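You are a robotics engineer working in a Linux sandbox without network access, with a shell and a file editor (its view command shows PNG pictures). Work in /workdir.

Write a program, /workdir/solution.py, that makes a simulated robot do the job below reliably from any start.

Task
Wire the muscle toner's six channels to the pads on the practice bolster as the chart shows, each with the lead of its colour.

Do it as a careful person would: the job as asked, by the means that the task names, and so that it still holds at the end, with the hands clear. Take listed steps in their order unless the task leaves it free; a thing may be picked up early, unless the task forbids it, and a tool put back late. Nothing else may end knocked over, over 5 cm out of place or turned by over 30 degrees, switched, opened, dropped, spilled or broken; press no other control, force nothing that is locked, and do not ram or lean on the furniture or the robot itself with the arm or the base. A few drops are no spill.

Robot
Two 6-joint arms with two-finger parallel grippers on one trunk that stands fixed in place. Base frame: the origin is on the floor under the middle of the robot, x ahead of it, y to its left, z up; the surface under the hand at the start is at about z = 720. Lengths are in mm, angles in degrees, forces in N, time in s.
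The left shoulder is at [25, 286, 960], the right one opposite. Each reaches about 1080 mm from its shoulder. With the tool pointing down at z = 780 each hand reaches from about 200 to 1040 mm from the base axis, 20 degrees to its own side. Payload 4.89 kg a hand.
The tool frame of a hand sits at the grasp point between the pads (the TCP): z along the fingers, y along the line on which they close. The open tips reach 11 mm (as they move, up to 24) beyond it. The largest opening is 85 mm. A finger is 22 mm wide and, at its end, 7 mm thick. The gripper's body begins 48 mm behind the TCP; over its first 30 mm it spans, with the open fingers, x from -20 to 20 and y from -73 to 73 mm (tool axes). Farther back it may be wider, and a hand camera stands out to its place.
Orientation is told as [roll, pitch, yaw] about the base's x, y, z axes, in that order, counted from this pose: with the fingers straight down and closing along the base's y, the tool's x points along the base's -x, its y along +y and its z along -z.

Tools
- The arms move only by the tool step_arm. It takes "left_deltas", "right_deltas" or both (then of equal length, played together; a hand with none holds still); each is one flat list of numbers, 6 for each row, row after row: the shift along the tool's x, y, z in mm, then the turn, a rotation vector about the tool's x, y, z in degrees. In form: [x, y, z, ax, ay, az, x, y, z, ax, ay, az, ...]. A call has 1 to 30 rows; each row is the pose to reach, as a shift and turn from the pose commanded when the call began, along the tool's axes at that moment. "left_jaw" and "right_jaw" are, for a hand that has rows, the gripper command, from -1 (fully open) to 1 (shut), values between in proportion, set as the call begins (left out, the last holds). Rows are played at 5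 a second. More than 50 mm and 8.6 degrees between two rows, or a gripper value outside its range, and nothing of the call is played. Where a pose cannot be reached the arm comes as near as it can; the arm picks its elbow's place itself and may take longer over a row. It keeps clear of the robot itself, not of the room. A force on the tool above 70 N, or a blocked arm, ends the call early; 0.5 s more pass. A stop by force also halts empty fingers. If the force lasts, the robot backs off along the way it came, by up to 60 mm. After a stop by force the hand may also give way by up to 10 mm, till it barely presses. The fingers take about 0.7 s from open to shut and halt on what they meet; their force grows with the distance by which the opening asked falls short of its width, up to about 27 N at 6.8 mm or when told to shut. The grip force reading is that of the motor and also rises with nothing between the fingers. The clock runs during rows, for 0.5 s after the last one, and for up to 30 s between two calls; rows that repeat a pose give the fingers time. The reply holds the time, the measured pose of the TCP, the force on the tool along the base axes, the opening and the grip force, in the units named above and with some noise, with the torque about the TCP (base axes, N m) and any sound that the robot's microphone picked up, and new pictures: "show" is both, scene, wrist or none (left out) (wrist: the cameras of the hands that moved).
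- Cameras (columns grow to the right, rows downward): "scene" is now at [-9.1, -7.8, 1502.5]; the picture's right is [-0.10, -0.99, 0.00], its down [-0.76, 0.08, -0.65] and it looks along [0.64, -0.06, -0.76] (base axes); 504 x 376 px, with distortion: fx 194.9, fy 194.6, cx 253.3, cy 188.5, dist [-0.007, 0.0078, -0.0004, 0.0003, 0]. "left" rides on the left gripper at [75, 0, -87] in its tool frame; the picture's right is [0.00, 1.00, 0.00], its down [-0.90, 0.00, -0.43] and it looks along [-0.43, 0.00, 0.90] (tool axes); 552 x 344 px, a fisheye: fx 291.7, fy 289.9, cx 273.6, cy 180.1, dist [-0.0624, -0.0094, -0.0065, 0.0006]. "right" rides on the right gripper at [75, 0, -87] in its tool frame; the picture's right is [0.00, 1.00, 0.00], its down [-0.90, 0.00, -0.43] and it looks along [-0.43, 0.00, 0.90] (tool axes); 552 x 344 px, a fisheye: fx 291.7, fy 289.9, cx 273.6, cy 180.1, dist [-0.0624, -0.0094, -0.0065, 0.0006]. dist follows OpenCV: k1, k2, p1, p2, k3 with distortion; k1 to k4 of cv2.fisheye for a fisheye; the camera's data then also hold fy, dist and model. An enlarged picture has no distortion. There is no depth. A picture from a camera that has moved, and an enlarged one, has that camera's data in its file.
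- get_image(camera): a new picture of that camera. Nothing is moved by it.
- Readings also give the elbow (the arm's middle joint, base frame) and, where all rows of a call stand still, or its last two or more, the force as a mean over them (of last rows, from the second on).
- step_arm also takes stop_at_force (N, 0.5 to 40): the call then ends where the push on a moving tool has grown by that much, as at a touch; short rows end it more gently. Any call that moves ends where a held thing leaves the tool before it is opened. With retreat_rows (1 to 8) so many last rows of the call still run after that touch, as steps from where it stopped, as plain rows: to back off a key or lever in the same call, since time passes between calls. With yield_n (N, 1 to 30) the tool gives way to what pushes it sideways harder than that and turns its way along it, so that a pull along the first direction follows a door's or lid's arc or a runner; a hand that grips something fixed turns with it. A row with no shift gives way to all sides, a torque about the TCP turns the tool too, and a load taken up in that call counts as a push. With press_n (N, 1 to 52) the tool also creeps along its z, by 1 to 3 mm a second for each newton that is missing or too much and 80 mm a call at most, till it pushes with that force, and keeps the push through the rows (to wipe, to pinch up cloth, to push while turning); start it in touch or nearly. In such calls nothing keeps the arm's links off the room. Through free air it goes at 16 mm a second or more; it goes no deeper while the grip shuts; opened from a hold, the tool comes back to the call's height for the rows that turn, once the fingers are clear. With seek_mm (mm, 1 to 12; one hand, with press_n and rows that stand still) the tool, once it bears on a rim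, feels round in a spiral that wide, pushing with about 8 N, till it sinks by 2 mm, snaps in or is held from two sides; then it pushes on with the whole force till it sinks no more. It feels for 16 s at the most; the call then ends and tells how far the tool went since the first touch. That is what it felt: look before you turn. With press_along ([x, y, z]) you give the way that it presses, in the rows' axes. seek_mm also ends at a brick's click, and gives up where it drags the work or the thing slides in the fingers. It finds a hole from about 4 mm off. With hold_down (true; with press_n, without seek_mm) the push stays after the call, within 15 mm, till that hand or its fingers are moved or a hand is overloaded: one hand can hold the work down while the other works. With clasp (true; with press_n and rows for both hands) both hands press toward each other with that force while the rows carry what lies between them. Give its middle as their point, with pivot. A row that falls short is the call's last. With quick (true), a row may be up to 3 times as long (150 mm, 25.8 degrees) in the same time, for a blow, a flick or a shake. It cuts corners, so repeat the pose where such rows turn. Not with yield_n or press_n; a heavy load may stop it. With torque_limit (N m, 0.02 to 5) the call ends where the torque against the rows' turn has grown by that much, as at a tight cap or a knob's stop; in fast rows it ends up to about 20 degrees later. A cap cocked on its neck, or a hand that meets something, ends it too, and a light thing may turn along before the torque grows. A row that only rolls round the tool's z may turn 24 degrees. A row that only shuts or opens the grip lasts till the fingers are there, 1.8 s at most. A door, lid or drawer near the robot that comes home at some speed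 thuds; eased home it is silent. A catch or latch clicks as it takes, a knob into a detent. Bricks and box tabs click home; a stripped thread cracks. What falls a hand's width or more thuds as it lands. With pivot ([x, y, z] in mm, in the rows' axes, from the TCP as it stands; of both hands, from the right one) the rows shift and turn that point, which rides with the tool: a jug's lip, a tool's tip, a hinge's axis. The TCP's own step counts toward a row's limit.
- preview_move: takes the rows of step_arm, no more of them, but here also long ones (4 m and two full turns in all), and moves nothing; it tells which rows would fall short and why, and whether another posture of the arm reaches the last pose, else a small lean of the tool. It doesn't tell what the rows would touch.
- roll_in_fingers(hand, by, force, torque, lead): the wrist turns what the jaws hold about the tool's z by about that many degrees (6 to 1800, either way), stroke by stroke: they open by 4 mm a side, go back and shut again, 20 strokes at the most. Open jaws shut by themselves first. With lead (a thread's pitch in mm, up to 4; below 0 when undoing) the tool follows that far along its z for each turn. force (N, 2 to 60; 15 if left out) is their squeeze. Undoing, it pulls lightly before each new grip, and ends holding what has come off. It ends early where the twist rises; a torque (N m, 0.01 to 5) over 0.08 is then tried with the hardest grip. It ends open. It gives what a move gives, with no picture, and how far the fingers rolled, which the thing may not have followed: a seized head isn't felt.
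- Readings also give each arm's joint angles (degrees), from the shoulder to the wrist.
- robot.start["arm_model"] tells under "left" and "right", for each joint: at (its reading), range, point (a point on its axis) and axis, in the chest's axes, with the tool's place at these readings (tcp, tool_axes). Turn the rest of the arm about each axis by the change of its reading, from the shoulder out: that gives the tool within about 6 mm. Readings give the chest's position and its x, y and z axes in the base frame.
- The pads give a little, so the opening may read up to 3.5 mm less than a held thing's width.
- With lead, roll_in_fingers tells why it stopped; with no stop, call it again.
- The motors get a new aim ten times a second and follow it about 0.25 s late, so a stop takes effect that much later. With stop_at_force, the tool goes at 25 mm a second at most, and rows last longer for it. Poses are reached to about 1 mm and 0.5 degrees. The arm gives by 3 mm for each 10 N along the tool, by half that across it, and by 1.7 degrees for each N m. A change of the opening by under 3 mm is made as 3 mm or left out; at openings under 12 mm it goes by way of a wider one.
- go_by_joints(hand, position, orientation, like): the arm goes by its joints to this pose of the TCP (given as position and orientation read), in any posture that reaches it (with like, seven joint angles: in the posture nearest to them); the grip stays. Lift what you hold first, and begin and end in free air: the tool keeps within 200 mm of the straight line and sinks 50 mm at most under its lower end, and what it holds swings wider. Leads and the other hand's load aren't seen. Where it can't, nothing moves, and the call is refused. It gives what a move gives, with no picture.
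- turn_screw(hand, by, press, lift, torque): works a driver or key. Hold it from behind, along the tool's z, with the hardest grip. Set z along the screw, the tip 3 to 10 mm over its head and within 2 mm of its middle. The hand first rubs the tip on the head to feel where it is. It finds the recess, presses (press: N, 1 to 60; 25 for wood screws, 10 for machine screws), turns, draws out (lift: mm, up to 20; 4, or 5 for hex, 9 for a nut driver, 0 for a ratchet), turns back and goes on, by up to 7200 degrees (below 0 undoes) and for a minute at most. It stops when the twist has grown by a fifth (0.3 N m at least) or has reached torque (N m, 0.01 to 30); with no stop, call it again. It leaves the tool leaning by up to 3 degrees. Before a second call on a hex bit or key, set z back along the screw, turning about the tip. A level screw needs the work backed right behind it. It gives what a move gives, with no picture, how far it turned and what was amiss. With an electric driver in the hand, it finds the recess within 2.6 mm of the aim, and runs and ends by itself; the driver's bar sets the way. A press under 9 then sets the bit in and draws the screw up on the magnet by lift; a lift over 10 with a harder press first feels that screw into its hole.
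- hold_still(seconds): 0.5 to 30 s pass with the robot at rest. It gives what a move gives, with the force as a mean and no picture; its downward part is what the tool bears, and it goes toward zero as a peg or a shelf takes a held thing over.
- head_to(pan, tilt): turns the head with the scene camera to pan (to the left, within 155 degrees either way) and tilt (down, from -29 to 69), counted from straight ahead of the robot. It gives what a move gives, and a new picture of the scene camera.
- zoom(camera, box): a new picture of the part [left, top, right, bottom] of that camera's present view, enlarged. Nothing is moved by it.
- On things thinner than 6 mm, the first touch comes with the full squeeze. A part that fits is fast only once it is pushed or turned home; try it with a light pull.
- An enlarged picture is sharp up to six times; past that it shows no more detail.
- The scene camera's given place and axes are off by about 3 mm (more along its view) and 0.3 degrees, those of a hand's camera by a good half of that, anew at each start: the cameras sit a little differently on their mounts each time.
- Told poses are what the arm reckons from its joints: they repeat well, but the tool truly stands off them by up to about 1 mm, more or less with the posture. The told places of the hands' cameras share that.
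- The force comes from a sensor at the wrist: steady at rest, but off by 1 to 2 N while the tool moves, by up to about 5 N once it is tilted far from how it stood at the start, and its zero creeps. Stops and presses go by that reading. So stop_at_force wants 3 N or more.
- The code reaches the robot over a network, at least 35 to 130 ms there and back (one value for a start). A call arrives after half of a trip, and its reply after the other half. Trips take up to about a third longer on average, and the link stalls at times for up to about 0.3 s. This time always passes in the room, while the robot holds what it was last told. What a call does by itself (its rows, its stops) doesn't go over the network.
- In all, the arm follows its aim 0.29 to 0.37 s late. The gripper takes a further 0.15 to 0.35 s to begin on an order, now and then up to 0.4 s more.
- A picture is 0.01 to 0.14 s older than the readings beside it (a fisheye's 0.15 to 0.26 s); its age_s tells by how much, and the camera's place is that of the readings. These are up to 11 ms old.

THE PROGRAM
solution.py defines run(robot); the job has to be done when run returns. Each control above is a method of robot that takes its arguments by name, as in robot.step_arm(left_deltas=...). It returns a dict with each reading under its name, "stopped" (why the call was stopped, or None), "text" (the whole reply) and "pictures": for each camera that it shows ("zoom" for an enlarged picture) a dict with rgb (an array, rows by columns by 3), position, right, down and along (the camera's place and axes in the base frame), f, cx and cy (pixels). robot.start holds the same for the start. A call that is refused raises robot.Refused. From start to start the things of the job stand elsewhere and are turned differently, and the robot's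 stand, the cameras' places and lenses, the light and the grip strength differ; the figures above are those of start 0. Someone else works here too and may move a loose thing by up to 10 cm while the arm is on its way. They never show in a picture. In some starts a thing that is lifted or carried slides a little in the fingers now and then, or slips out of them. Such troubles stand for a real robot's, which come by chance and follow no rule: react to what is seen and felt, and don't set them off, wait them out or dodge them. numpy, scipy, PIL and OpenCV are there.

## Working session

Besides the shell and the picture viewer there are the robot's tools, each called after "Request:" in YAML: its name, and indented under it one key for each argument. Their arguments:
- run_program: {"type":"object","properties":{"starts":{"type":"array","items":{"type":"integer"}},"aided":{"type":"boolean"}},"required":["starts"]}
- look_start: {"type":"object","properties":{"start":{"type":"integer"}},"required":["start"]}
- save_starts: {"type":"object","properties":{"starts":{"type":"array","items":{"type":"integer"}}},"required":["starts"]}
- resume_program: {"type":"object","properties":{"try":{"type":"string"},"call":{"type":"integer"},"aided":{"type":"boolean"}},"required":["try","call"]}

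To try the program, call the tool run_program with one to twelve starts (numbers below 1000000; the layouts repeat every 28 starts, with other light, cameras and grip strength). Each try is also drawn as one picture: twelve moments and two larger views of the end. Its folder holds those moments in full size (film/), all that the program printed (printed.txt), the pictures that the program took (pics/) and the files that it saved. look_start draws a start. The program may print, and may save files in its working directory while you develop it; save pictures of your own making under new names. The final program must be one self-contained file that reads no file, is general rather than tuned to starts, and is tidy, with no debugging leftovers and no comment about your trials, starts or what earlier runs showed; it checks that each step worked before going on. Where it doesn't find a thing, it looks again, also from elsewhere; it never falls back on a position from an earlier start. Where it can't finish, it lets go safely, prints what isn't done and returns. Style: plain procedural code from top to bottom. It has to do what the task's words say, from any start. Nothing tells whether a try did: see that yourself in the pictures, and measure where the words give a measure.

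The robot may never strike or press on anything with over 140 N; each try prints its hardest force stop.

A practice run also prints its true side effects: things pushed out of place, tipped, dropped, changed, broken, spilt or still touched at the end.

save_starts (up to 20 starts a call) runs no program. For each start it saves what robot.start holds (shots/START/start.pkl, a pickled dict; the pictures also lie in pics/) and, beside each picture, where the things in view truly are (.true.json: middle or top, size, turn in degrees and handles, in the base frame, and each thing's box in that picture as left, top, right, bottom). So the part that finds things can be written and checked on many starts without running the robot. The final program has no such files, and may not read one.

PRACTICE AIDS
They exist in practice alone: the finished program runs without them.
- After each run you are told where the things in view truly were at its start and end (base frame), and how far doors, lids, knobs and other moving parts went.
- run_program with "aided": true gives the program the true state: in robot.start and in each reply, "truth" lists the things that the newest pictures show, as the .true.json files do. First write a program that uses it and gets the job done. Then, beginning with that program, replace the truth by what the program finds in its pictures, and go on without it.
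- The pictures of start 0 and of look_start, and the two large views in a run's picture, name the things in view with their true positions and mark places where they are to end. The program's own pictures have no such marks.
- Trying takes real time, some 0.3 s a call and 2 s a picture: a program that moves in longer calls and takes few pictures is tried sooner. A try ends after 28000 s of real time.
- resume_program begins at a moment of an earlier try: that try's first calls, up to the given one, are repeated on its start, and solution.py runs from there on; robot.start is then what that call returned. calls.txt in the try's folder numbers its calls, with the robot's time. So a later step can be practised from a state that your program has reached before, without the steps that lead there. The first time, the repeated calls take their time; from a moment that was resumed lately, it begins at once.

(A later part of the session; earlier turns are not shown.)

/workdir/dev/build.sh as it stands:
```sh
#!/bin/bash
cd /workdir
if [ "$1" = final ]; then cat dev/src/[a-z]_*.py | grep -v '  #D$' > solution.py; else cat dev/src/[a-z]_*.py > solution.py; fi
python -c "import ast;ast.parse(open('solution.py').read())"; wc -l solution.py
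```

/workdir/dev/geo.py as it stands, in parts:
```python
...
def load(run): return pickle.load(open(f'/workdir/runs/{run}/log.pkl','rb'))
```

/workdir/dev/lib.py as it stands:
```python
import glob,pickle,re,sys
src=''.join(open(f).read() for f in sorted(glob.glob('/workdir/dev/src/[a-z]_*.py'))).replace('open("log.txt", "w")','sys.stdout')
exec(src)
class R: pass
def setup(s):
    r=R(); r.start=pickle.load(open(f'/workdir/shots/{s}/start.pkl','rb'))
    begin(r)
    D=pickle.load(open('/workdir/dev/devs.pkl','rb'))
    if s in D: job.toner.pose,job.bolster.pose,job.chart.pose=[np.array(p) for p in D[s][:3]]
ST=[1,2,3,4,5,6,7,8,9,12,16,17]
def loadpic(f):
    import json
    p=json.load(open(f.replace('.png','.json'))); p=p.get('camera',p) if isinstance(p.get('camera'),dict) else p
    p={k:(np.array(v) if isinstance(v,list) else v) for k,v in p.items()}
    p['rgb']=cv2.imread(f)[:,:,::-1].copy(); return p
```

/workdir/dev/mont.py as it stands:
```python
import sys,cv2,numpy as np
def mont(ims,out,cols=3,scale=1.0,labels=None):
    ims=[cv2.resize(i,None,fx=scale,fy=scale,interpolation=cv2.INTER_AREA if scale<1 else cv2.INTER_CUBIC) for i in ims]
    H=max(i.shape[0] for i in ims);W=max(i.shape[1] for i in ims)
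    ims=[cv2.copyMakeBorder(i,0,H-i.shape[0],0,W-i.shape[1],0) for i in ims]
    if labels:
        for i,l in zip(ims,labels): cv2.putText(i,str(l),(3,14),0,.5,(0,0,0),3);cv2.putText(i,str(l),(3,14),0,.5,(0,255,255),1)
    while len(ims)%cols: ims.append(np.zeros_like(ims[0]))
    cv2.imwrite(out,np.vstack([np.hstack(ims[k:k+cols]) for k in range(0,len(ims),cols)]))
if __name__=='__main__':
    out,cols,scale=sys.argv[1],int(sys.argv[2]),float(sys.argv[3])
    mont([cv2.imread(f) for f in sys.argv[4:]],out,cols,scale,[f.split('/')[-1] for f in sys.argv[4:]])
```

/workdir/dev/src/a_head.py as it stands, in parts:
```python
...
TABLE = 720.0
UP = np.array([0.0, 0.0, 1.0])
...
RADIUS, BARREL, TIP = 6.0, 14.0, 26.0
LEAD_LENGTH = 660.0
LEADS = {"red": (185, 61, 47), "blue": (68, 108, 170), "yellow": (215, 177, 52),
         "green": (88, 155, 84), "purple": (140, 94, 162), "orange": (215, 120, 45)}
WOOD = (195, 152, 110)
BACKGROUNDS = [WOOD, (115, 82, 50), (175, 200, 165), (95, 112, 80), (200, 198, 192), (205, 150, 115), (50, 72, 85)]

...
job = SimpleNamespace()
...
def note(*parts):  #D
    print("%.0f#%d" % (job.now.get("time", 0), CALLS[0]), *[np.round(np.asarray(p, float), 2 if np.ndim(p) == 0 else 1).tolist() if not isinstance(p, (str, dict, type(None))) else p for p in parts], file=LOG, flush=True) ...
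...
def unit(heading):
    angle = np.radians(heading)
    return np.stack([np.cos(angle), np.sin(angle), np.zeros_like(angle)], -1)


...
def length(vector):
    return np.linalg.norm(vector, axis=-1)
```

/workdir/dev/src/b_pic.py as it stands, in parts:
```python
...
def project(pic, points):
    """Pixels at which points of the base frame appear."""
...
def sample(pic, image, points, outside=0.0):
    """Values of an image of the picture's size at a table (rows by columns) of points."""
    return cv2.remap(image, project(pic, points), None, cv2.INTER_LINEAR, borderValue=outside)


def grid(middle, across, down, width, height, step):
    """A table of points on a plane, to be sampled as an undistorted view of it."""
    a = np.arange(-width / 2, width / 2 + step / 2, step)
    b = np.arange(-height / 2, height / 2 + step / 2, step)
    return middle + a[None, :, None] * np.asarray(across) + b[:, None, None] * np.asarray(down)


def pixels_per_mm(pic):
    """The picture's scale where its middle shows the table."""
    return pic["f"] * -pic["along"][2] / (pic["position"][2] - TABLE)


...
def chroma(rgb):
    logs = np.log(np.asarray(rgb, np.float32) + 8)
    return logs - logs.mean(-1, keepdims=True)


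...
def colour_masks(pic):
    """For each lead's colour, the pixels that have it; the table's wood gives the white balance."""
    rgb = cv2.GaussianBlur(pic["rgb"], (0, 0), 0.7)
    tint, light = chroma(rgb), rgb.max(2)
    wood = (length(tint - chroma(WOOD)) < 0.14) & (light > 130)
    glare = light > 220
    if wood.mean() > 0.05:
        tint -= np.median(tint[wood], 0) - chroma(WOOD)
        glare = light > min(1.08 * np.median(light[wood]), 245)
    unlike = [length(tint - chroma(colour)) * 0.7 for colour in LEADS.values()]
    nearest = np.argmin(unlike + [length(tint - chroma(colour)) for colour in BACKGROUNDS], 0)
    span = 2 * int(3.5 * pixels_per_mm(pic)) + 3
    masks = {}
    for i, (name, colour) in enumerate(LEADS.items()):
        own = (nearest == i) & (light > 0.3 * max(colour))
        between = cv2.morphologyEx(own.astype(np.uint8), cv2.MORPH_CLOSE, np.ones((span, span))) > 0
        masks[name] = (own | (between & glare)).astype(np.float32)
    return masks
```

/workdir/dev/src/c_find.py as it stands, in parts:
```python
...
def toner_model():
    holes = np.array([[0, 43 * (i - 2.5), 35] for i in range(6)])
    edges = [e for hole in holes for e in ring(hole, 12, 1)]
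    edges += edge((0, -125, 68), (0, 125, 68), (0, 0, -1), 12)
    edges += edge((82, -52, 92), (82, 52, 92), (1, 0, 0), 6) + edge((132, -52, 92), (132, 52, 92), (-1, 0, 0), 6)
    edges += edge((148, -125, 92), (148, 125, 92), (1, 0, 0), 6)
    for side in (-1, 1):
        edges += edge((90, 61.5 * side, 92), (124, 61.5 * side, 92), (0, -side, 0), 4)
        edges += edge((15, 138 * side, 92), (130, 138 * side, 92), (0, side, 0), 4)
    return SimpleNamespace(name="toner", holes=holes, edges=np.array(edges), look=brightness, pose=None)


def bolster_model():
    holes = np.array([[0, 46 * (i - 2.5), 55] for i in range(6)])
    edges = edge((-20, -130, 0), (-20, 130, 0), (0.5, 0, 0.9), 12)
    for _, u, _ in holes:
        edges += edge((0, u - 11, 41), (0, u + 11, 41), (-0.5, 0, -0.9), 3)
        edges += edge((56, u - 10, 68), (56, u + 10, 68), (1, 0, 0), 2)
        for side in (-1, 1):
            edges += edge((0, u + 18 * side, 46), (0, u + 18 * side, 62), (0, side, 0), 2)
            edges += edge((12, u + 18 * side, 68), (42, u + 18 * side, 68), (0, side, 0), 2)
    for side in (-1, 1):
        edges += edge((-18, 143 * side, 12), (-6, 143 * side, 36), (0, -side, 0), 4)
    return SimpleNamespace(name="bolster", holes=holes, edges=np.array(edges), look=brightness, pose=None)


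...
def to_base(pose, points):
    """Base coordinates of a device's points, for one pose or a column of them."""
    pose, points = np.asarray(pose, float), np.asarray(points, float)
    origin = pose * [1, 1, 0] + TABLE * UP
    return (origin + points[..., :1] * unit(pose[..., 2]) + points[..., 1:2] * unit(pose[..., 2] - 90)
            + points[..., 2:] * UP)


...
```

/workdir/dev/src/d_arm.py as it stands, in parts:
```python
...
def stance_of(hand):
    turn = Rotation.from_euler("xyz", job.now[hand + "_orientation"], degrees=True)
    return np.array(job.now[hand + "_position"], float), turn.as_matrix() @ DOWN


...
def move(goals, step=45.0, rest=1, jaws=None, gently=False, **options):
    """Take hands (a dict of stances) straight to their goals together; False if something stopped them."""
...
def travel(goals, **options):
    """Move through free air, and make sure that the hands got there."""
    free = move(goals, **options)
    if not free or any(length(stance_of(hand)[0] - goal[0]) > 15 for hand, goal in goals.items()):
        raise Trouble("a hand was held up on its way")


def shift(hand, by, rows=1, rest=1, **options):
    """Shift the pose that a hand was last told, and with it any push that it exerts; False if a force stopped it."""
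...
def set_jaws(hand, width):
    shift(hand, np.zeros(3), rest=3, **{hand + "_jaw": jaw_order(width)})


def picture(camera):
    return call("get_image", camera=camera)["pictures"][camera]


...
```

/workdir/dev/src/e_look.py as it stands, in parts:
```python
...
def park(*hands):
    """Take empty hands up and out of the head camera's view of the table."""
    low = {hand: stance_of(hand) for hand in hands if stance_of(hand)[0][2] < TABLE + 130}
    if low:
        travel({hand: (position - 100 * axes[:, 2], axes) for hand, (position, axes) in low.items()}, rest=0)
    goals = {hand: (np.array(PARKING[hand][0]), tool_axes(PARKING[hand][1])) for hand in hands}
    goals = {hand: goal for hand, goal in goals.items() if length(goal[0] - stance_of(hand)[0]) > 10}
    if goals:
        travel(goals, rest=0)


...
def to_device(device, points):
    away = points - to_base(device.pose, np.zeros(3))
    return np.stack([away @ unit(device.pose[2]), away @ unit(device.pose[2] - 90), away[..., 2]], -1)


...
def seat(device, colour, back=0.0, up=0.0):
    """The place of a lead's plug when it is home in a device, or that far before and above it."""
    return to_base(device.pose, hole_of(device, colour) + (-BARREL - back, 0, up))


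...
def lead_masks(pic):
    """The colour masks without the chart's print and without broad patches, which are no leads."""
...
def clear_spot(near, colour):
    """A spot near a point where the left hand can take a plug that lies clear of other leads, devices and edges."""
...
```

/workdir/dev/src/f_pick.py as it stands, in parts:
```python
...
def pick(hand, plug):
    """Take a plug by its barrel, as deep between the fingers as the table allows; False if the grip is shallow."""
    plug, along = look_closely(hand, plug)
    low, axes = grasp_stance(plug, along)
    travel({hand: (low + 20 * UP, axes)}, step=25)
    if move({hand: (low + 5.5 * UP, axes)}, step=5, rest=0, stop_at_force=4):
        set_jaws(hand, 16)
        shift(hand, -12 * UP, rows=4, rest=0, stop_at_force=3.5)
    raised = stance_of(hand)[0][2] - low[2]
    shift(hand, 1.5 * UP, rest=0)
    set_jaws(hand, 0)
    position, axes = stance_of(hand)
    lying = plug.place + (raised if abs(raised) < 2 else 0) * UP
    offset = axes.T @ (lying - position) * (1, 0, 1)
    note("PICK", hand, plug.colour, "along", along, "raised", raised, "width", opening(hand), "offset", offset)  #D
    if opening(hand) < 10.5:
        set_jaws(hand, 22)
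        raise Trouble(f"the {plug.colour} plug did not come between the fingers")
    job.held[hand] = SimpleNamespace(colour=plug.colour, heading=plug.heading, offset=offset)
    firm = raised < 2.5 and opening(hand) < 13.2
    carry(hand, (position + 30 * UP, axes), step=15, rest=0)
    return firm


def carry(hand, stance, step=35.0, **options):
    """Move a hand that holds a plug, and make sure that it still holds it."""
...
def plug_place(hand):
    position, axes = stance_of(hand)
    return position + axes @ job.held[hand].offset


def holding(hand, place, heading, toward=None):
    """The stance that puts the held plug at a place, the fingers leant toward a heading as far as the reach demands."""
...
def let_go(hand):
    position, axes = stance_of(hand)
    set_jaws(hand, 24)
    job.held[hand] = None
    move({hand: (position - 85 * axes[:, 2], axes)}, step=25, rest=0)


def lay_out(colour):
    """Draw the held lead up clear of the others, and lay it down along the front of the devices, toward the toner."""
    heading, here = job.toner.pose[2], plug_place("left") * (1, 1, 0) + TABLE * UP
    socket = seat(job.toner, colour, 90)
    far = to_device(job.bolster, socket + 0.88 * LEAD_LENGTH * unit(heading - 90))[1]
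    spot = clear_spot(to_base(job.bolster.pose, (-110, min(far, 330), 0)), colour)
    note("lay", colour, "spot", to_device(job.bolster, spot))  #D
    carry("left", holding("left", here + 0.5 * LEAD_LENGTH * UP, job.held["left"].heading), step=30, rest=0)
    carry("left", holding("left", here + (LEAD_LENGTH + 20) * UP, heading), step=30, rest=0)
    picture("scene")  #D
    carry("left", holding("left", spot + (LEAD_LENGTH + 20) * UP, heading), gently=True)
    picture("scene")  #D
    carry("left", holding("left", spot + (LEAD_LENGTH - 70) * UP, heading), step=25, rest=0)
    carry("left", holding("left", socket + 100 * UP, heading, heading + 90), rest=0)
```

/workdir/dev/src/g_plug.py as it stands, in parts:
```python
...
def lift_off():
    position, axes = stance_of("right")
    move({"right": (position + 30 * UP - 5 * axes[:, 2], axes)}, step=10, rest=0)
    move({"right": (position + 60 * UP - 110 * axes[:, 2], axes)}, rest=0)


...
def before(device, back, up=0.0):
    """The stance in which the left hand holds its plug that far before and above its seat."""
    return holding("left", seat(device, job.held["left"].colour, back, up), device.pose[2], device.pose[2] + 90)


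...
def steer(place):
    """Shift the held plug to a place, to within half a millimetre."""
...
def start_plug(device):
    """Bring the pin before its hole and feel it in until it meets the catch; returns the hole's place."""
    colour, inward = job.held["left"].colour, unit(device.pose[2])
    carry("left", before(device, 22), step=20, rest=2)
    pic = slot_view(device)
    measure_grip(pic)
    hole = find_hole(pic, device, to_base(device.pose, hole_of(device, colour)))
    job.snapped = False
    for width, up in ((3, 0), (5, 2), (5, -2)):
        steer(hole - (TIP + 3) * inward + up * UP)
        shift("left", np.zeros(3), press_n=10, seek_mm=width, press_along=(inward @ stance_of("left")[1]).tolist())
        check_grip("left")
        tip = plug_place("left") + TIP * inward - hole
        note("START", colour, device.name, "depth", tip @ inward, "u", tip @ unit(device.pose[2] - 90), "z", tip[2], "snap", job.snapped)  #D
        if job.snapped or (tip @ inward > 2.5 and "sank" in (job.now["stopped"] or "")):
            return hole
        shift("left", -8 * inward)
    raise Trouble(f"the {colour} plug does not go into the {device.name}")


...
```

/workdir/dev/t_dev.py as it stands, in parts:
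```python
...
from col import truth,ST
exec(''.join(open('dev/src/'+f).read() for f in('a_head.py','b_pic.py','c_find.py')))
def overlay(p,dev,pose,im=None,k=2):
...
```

View /workdir/runs/020_start1/film.png

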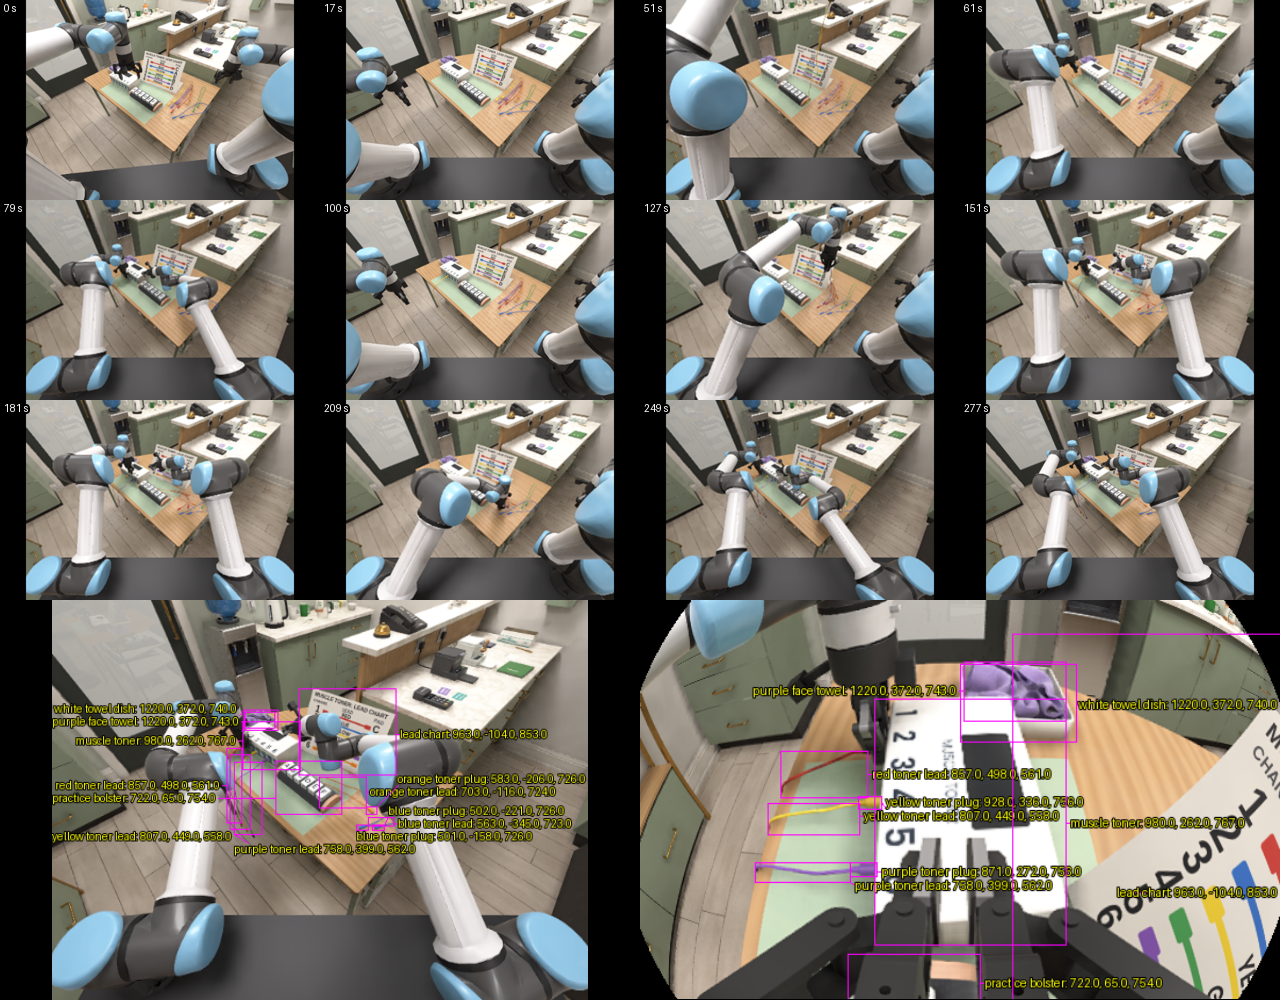

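```bash
cd /workdir; R=runs/020_start1; python dev/mont.py v/a.png 3 1.0 $R/pics/030_scene.png $R/pics/032_scene.png $R/pics/037_left.png $R/pics/084_scene.png $R/pics/086_scene.png $R/pics/046_zoom.png; ls $R/film; tail -48 $R/log.txt | cut -c1-200
```

```text
00_0s.png
01_17s.png
02_51s.png
03_61s.png
04_79s.png
05_100s.png
06_127s.png
07_151s.png
08_181s.png
09_209s.png
10_249s.png
11_277s.png
213#113   move left [549.0, -152.0, 1068.0] off [-0.6, 0.3, -0.2] [-0.0, 0.0, 124.0] F [0.2, -0.2, -0.5] w 12.0 j7 163.4 
218#114   move left [538.0, -138.0, 1414.0] off [-0.8, 0.5, -0.2] [-5.0, -30.0, -40.0] F [-0.1, -0.3, 0.2] w 12.0 j7 -2.7 
221#116   move left [471.0, 4.0, 1417.0] off [-0.7, 0.0, 0.5] [-1.0, -15.0, -41.0] F [0.6, -0.5, -0.5] w 12.0 j7 -9.8 
222#118   move left [474.0, 1.0, 1328.0] off [0.4, -0.1, -0.1] [0.0, 0.0, -41.0] F [0.6, 0.2, -0.5] w 12.0 j7 -8.6 
228#119   move left [918.0, 467.0, 873.0] off [-0.3, -0.0, 0.1] [0.0, -0.0, -41.0] F [0.0, -0.9, -0.3] w 12.0 j7 -52.9 
229#120   move left [960.0, 431.0, 853.0] off [-0.4, -0.6, -0.6] [-0.0, 0.0, -41.0] F [-0.2, 0.0, -0.5] w 12.0 j7 -50.5 
229#121 fit toner [919.9, 304.8, -41.2] by [-10.0, -10.0, -0.3] score 0.25
235#122   move right [854.0, 144.0, 938.0] off [1.3, -0.7, 0.5] [0.0, 60.0, -136.0] F [0.1, 2.6, -2.0] w 9.9 j7 168.8 
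237#123   move right [923.0, 211.0, 848.0] off [-1.0, -0.6, 0.3] [0.0, 60.0, -136.0] F [-0.1, 3.0, -1.5] w 9.9 j7 170.1 
239#124   shift right [-0.0, -0.0, -28.0] at [921.7, 210.1, 835.0] F [0.0, 2.4, -0.5] w 9.9 stopped in row 6 (right hand): the force on the tool changed by as much as was asked; the commanded pose now
239#124 touch [-0.8, -0.7, 1.9]
242#125   shift right [0.0, 0.0, 0.0] at [921.1, 209.2, 834.2] F [-12.4, -5.5, 45.3] w 9.9 
245#126   move left [960.0, 412.0, 773.0] off [0.8, 0.7, -1.9] [0.0, -0.0, -41.0] F [0.2, -0.2, -0.2] w 12.0 j7 -49.4 
245#128 grip front -0.1 aside -1.5 wide 7.3 offset [-4.5, -1.5, 18.4]
245#128 hole -3.6 0.0 contrast 0.98
246#129   shift left [7.8, -1.5, 1.9] at [968.7, 411.5, 772.6] F [-1.1, 0.7, 0.2] w 12.0 
248#130   shift left [0.1, 0.1, 0.8] at [968.5, 410.9, 773.9] F [0.1, -0.2, -0.3] w 12.0 
249#131   shift left [0.3, 0.7, -0.5] at [969.4, 411.7, 773.4] F [-0.1, -0.4, -0.1] w 12.0 
258#132   shift left [0.0, 0.0, 0.0] at [975.3, 406.1, 774.6] F [0.4, 1.1, -0.3] w 12.0 left hand out of reach, approached as far as the arm can: row 2 (row 2: joint 3 at its end (1 is at the should |
258#132 START red toner depth 5.21 u 0.3 z 1.19 snap 0.0
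259#133   shift left [1.9, -1.6, 0.0] at [975.4, 406.1, 774.7] F [-3.2, 3.4, -0.4] w 12.0 
259#133    push 4.65 gap 25.07 right -5.54 45.3 554.93
260#134   shift left [1.9, -1.6, 0.0] at [975.4, 406.0, 774.7] F [-6.3, 7.7, 1.1] w 12.0 
260#134    push 9.81 gap 25.0 right -5.62 45.4 554.93
261#135   shift left [1.9, -1.6, 0.0] at [975.4, 406.0, 774.7] F [-6.3, 7.7, 0.8] w 12.0 left hand out of reach, approached as far as the arm can: row 1 (row 1: joint 3 at its end (1 is at the should
261#135    push 9.81 gap 25.0 right -5.18 45.1 554.93
262#136   shift left [1.9, -1.6, 0.0] at [975.6, 405.7, 774.6] F [-9.9, 11.1, 1.0] w 12.0 
262#136    push 14.76 gap 24.66 right -5.25 45.0 554.93
264#137   shift left [1.9, -1.6, 0.0] at [975.8, 405.0, 774.5] F [-10.4, 13.7, 1.3] w 12.0 
264#137    push 16.85 gap 24.04 right -5.17 44.9 554.93
264#138   shift left [1.9, -1.6, 0.0] at [975.9, 405.0, 774.5] F [-10.3, 13.6, 1.2] w 12.0 left hand out of reach, approached as far as the arm can: row 1 (row 1: joint 3 at its end (1 is at the shoul
264#138    push 16.71 gap 23.97 right -5.16 45.0 554.93
266#139   shift left [1.9, -1.6, 0.0] at [976.2, 404.6, 774.6] F [-10.8, 16.0, 1.2] w 12.0 
266#139    push 18.67 gap 23.48 right -5.1 44.7 554.93
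267#140   shift left [1.9, -1.6, 0.0] at [976.5, 404.4, 774.5] F [-14.0, 18.0, 1.5] w 12.0 
267#140    push 22.39 gap 23.12 right -5.24 45.2 554.93
268#141   shift left [1.9, -1.6, 0.0] at [976.5, 404.4, 774.5] F [-13.8, 17.8, 1.7] w 12.0 left hand out of reach, approached as far as the arm can: row 1 (row 1: joint 3 at its end (1 is at the shoul
268#141    push 22.11 gap 23.12 right -5.08 45.2 554.93
269#142   shift left [1.9, -1.6, 0.0] at [978.2, 403.1, 774.6] F [-10.3, 19.6, 0.8] w 12.0 
269#142    push 20.66 gap 20.99 right -5.41 45.1 554.93
270#143   shift left [1.9, -1.6, 0.0] at [979.3, 402.0, 774.3] F [-8.2, 21.3, 0.1] w 12.0 heard: snap
270#143    push 20.2 gap 19.43 right -5.24 45.0 554.93
270#143 HOME toner -107.5 1.0 push 20.2
271#144   shift left [-5.1, 4.4, -0.0] at [979.3, 402.1, 774.2] F [1.6, 12.6, -0.4] w 12.0 
273#145   shift left [0.0, 0.0, 0.0] at [978.9, 399.6, 774.4] F [-20.7, 7.0, 1.1] w 24.4 
273#145 TROUBLE red the left hand cannot reach a place
275#147   move right [918.0, 206.0, 866.0] off [1.4, 2.2, -31.6] [-0.0, 60.0, -136.0] F [0.6, 3.7, 0.1] w 9.9 j7 170.5 
277#148   move right [851.0, 141.0, 944.0] off [0.9, 1.4, -0.5] [0.0, 63.0, -136.0] F [0.0, 3.1, -1.8] w 9.9 j7 169.6 
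```

View /workdir/v/a.png

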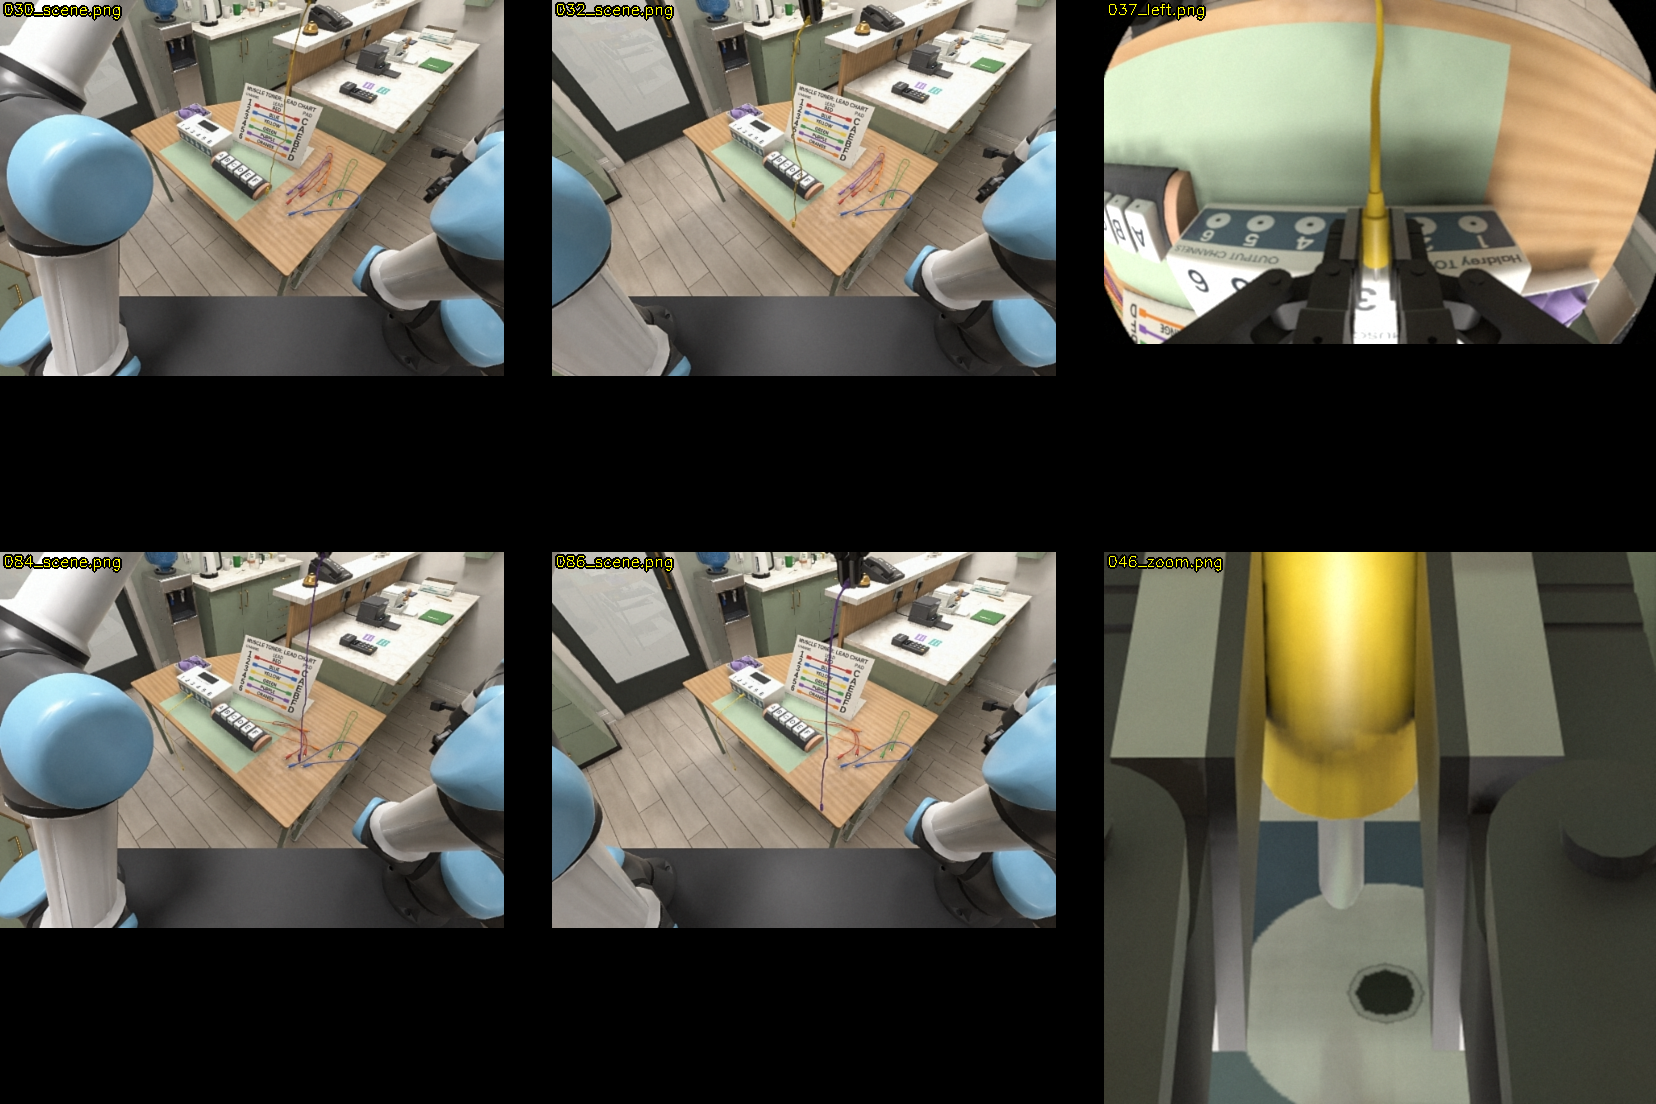

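```bash
cd /workdir; cat > dev/t_fit.py <<'E'
exec(open('dev/lib.py').read())
sys.path.insert(0,'dev')
from mont import mont
setup(1); ims=[]
for f in ('037','143'):
    p=loadpic(f'runs/020_start1/pics/{f}_left.png')
    im=cv2.resize(p['rgb'][:,:,::-1].copy(),None,fx=3,fy=3,interpolation=cv2.INTER_CUBIC)
    for pose,c in (((919.6,306,-40.9),(0,0,255)),((924.0,310.6,-42),(0,255,0))):
        for q in project(p,to_base(pose,job.toner.edges[:,:3])): cv2.circle(im,tuple(((q+.5)*3).astype(int)),2,c,-1)
    ims.append(im[520:1000])
mont(ims,'v/a.png',1,0.9)
E
python dev/t_fit.py
```

```text
(no output)
```

View /workdir/v/a.png

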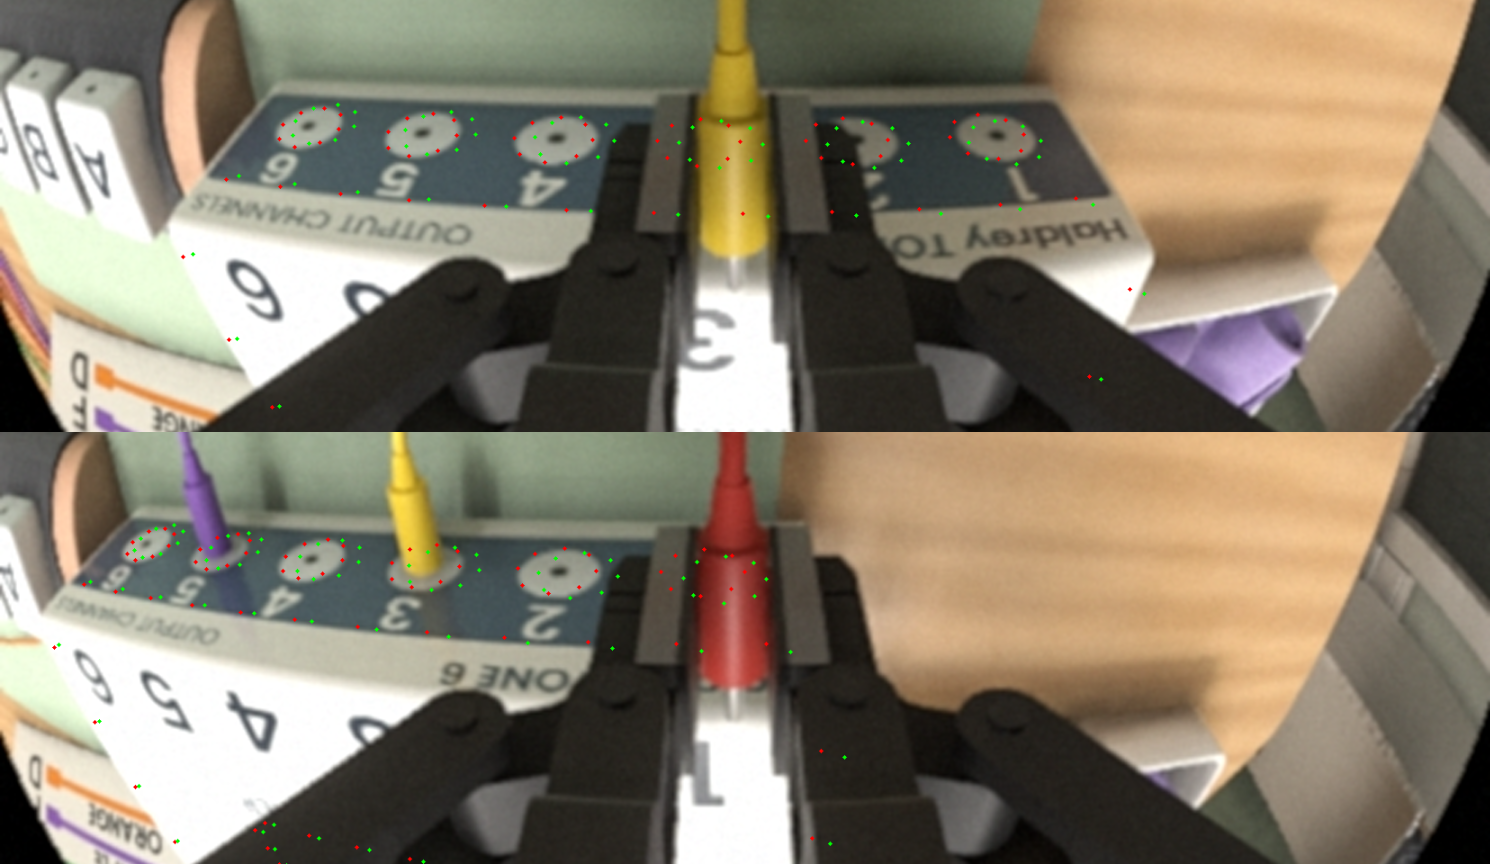

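```bash
cd /workdir; python - <<'E'
def sub(p,a,b):
    p='/workdir/dev/src/'+p; s=open(p).read(); assert a in s,(p,a); open(p,'w').write(s.replace(a,b))
sub('c_find.py','[0, 43 * (i - 2.5), 35]','[0, 43 * (i - 2.5), 36]')
sub('c_find.py','[0, 46 * (i - 2.5), 55]','[0, 46 * (i - 2.5), 55.5]')
sub('e_look.py','''    low = {hand: stance_of(hand) for hand in hands if stance_of(hand)[0][2] < TABLE + 130}
    if low:
        travel({hand: (position - 100 * axes[:, 2], axes) for hand, (position, axes) in low.items()}, rest=0)
''','''    for hand in hands:
        position, axes = stance_of(hand)
        if position[2] < TABLE + 130:
            shift(hand, -100 * axes[:, 2], rows=3, rest=0)
''')
sub('f_pick.py','''    position, axes = stance_of(hand)
    set_jaws(hand, 24)
    job.held[hand] = None
    move({hand: (position - 85 * axes[:, 2], axes)}, step=25, rest=0)
''','''    set_jaws(hand, 24)
    job.held[hand] = None
    shift(hand, -85 * stance_of(hand)[1][:, 2], rows=4, rest=0)
''')
s=open('/workdir/dev/src/f_pick.py').read()
s=s[:s.index('def lay_out')]+'''def lay_out(colour):
    """Draw the held lead up clear of the others, and lay it down along the front of the devices, toward the toner."""
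    heading, here = job.toner.pose[2] + 90, plug_place("left") * (1, 1, 0) + TABLE * UP
    socket = seat(job.toner, colour, 70)
    far = to_device(job.bolster, socket - 0.88 * LEAD_LENGTH * unit(heading))[1]
    spot = clear_spot(to_base(job.bolster.pose, (-100, min(far, 330), 0)), colour) + 50 * unit(heading)
    note("lay", colour, "spot", to_device(job.bolster, spot))  #D
    carry("left", holding("left", here + 0.5 * LEAD_LENGTH * UP, job.held["left"].heading), step=30, rest=0)
    carry("left", holding("left", here + (LEAD_LENGTH + 10) * UP, heading), step=30, rest=0)
    carry("left", holding("left", spot + (LEAD_LENGTH + 10) * UP, heading), gently=True)
    picture("scene")  #D
    carry("left", holding("left", spot + (LEAD_LENGTH - 80) * UP, heading), step=25, rest=0)
    carry("left", holding("left", socket + 90 * UP, heading), rest=0)
    picture("scene")  #D


'''
open('/workdir/dev/src/f_pick.py','w').write(s)
sub('g_plug.py','''    return holding("left", seat(device, job.held["left"].colour, back, up), device.pose[2], device.pose[2] + 90)
''','''    grip = job.held["left"]
    _, axes = holding("left", seat(device, grip.colour, -5, 50), device.pose[2], device.pose[2] + 90)
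    return seat(device, grip.colour, back, up) - axes @ grip.offset, axes
''')
sub('g_plug.py','steer(hole - (TIP + 3) * inward + up * UP)','steer(hole - (TIP + 5) * inward + up * UP)')
sub('g_plug.py','''    position, axes = stance_of("right")
    move({"right": (position + 30 * UP - 5 * axes[:, 2], axes)}, step=10, rest=0)
    move({"right": (position + 60 * UP - 110 * axes[:, 2], axes)}, rest=0)
''','''    shift("right", 45 * UP, rows=3, rest=0)
    shift("right", 35 * UP - 110 * stance_of("right")[1][:, 2], rows=4, rest=0)
''')
E
cat >> dev/lib.py <<'E'
def loadview(f):
    pic,poses,job.wiring,job.seated,plugs=pickle.load(open(f,'rb'))
    pic['rgb']=cv2.imdecode(pic['rgb'],1)[:,:,::-1].copy()
    for d,p in zip((job.toner,job.bolster,job.chart,job.mat),poses): d.pose=p
    job.view=pic; job.plugs=[SimpleNamespace(**p) for p in plugs]; return pic
def topview(pic,img=None,mid=(280,80),size=(1150,800),step=1.5):
    h=job.mat.pose[2]; G=grid(to_base(job.mat.pose,(*mid,2)),unit(h-90),-unit(h),*size,step)
    return sample(pic,pic['rgb'] if img is None else img,G)[:,:,::-1].copy()
def maskimg(M):
    o=np.zeros(M['red'].shape+(3,),np.uint8)
    for c in LEADS: o[M[c]>0]=LEADS[c]
    return o
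sys.path.insert(0,'/workdir/dev')
from mont import mont
E
cat > dev/t_v.py <<'E'
exec(open('dev/lib.py').read())
setup(1); ims=[]
for f in ('012','102'):
    p=loadview(f'runs/020_start1/view_{f}.pkl'); print(p['rgb'].shape); M=lead_masks(p)
    ims+=[topview(p,None,(430,420),(380,620),0.9),topview(p,maskimg(M),(430,420),(380,620),0.9)]
mont(ims,'v/a.png',4,1)
E
python dev/t_v.py; dev/build.sh
```

```text
(1055, 1415, 3)
(1055, 1415, 3)
1048 solution.py
```

View /workdir/v/a.png

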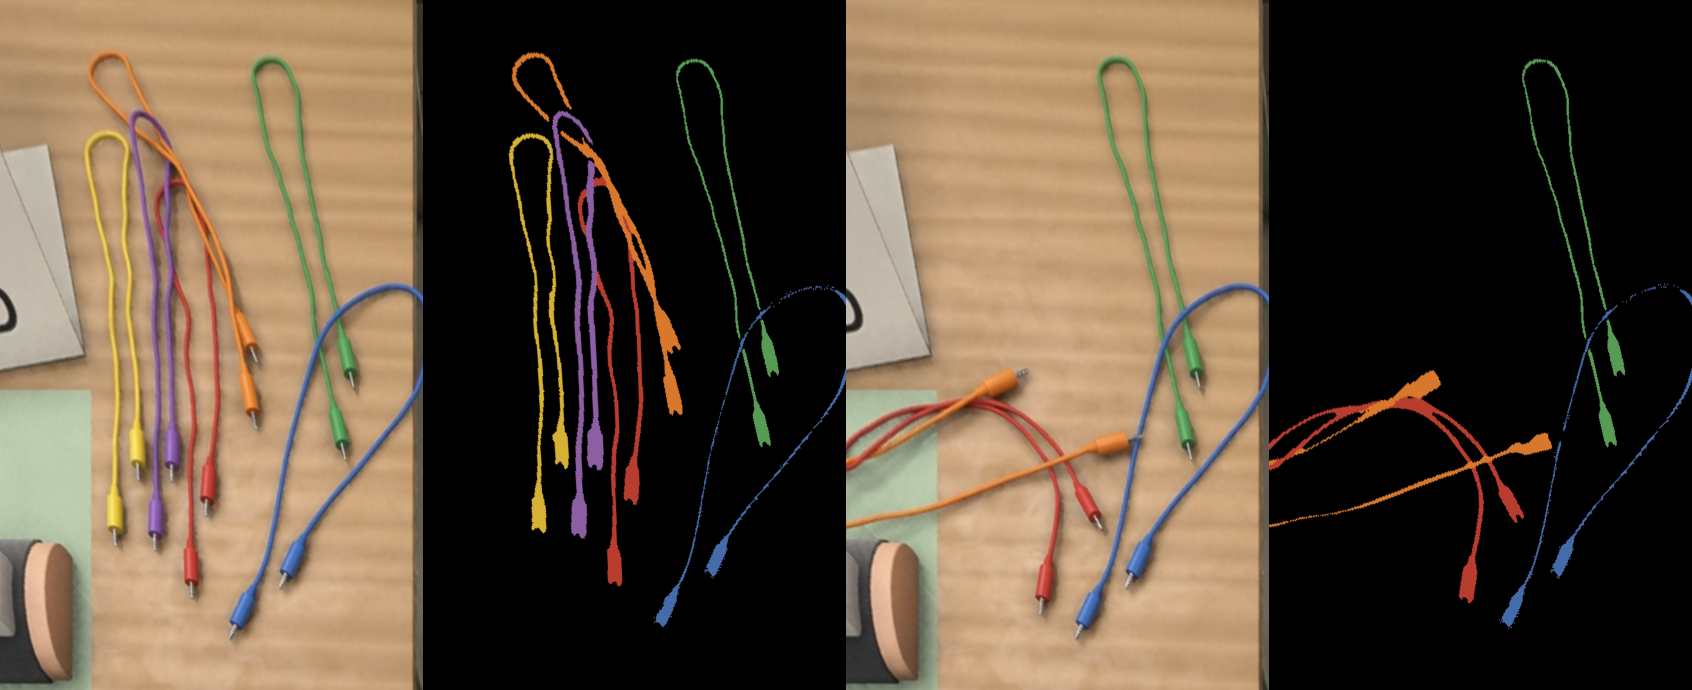

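```bash
cd /workdir; cat >> dev/lib.py <<'E'
E
cat > dev/sub.py <<'E'
def sub(p,a,b):
    p='/workdir/dev/src/'+p; s=open(p).read(); assert s.count(a)==1,(p,s.count(a),a); open(p,'w').write(s.replace(a,b))
def redef(p,name,new):
    import re
    p='/workdir/dev/src/'+p; s=open(p).read(); m=re.search(r'^def %s\(.*?(?=^def |^# ----|\Z)'%name,s,re.S|re.M); assert m,name
    open(p,'w').write(s[:m.start()]+(new.strip('\n')+'\n\n\n' if new.strip() else '')+s[m.end():])
E
python - <<'E'
exec(open('/workdir/dev/sub.py').read())
sub('a_head.py','''BACKGROUNDS = [WOOD, (115, 82, 50), (175, 200, 165), (95, 112, 80), (200, 198, 192), (205, 150, 115), (50, 72, 85)]''',
'''# What else is seen: wood, grey and skin tones anywhere; the mat and the toner's panel only away from bare wood.
BACKGROUNDS = [WOOD, (115, 82, 50), (200, 198, 192), (205, 150, 115)]
COVERINGS = [(175, 200, 165), (95, 112, 80), (50, 72, 85)]''')
sub('b_pic.py','''    unlike = [length(tint - chroma(colour)) * 0.7 for colour in LEADS.values()]
    nearest = np.argmin(unlike + [length(tint - chroma(colour)) for colour in BACKGROUNDS], 0)
''','''    bare = cv2.blur(wood.astype(np.float32), (int(30 * pixels_per_mm(pic)) + 1,) * 2) > 0.45
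    nearest = np.argmin([length(tint - chroma(colour)) * 0.7 for colour in LEADS.values()]
                        + [length(tint - chroma(colour)) for colour in BACKGROUNDS]
                        + [length(tint - chroma(colour)) + bare for colour in COVERINGS], 0)
''')
E
python dev/t_v.py; dev/build.sh
```

```text
(1055, 1415, 3)
(1055, 1415, 3)
1052 solution.py
```

Request:
run_program:
  starts: [1,3]

```text
start 1: the program ran to its end; ended at 326 s after 177 calls; force stops 0; side effects: none; picture: runs/021_start1/film.png
truly, at the start (base frame, mm): red toner lead middle [706.0, -300.0, 723.0]; red toner plug middle [561.0, -153.0, 726.0], turned 47.0 degrees; red toner plug middle [602.0, -216.0, 726.0], turned 40.0 degrees; blue toner lead middle [563.0, -345.0, 723.0]; blue toner plug middle [501.0, -157.0, 726.0], turned 20.0 degrees; blue toner plug middle [502.0, -221.0, 726.0], turned 20.0 degrees; yellow toner lead middle [783.0, -280.0, 722.0]; yellow toner plug middle [642.0, -138.0, 726.0], turned 46.0 degrees; yellow toner plug middle [669.0, -194.0, 726.0], turned 47.0 degrees; green toner lead middle [719.0, -449.0, 722.0]; green toner plug middle [554.0, -334.0, 726.0], turned 58.0 degrees; green toner plug middle [594.0, -384.0, 726.0], turned 58.0 degrees; purple toner lead middle [753.0, -306.0, 728.0]; purple toner plug middle [613.0, -161.0, 726.0], turned 43.0 degrees; purple toner plug middle [646.0, -215.0, 726.0], turned 44.0 degrees; orange toner lead middle [807.0, -384.0, 727.0]
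truly, at the end (base frame, mm): red toner lead middle [706.0, -300.0, 723.0]; red toner plug middle [560.0, -154.0, 726.0], turned 47.0 degrees; red toner plug middle [601.0, -216.0, 726.0], turned 40.0 degrees; blue toner lead middle [746.0, 205.0, 750.0]; blue toner plug middle [955.0, 368.0, 756.0], turned -131.0 degrees; blue toner plug middle [565.0, -36.0, 732.0], turned 150.0 degrees; yellow toner lead middle [711.0, 248.0, 733.0]; yellow toner plug middle [926.0, 336.0, 756.0], turned -131.0 degrees; green toner lead middle [644.0, 234.0, 727.0]; green toner plug middle [899.0, 303.0, 756.0], turned -131.0 degrees; green toner plug middle [413.0, 29.0, 726.0], turned 141.0 degrees; purple toner lead middle [753.0, -306.0, 728.0]; purple toner plug middle [613.0, -161.0, 726.0], turned 43.0 degrees; purple toner plug middle [646.0, -215.0, 726.0], turned 44.0 degrees; orange toner lead middle [807.0, -384.0, 727.0]; orange toner plug middle [631.0, -298.0, 728.0], turned 55.0 degrees
4 seated

start 3: the program ran to its end; ended at 576 s after 306 calls; force stops 1, the hardest at 85 N; side effects: none; picture: runs/021_start3/film.png
truly, at the start (base frame, mm): red toner lead middle [802.0, -453.0, 723.0]; red toner plug middle [642.0, -334.0, 726.0], turned 52.0 degrees; red toner plug middle [678.0, -383.0, 726.0], turned 58.0 degrees; blue toner lead middle [755.0, -476.0, 724.0]; blue toner plug middle [565.0, -411.0, 726.0], turned 69.0 degrees; blue toner plug middle [618.0, -441.0, 727.0], turned 65.0 degrees; yellow toner lead middle [866.0, -331.0, 724.0]; yellow toner plug middle [683.0, -255.0, 726.0], turned 72.0 degrees; yellow toner plug middle [734.0, -293.0, 726.0], turned 72.0 degrees; green toner lead middle [634.0,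 -417.0, 722.0]; green toner plug middle [486.0, -282.0, 726.0], turned 51.0 degrees; green toner plug middle [517.0, -336.0, 726.0], turned 51.0 degrees; purple toner lead middle [702.0, -275.0, 723.0]; purple toner plug middle [551.0, -147.0, 726.0], turned 53.0 degrees; purple toner plug middle [586.0, -200.0, 726.0], turned 53.0 degrees; orange toner lead middle [727.0, -384.0, 724.0]
truly, at the end (base frame, mm): red toner lead middle [802.0, -452.0, 723.0]; red toner plug middle [642.0, -334.0, 726.0], turned 53.0 degrees; red toner plug middle [677.0, -383.0, 726.0], turned 58.0 degrees; blue toner lead middle [756.0, -469.0, 722.0]; blue toner plug middle [564.0, -409.0, 726.0], turned 75.0 degrees; blue toner plug middle [618.0, -439.0, 726.0], turned 78.0 degrees; yellow toner lead middle [866.0, -331.0, 724.0]; yellow toner plug middle [683.0, -255.0, 726.0], turned 73.0 degrees; yellow toner plug middle [734.0, -293.0, 726.0], turned 72.0 degrees; green toner lead middle [727.0, 186.0, 737.0]; green toner plug middle [918.0, 226.0, 756.0], turned -136.0 degrees; green toner plug middle [749.0, 65.0, 776.0], turned -137.0 degrees; purple toner lead middle [692.0, 122.0, 735.0]; purple toner plug middle [887.0, 197.0, 756.0], turned -137.0 degrees; purple toner plug middle [615.0, -61.0, 776.0], turned -137.0 degrees; orange toner lead middle [645.0, 212.0, 709.0]
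the orange plug does not go into the toner
the orange plug did not snap into the toner
4 seated
```

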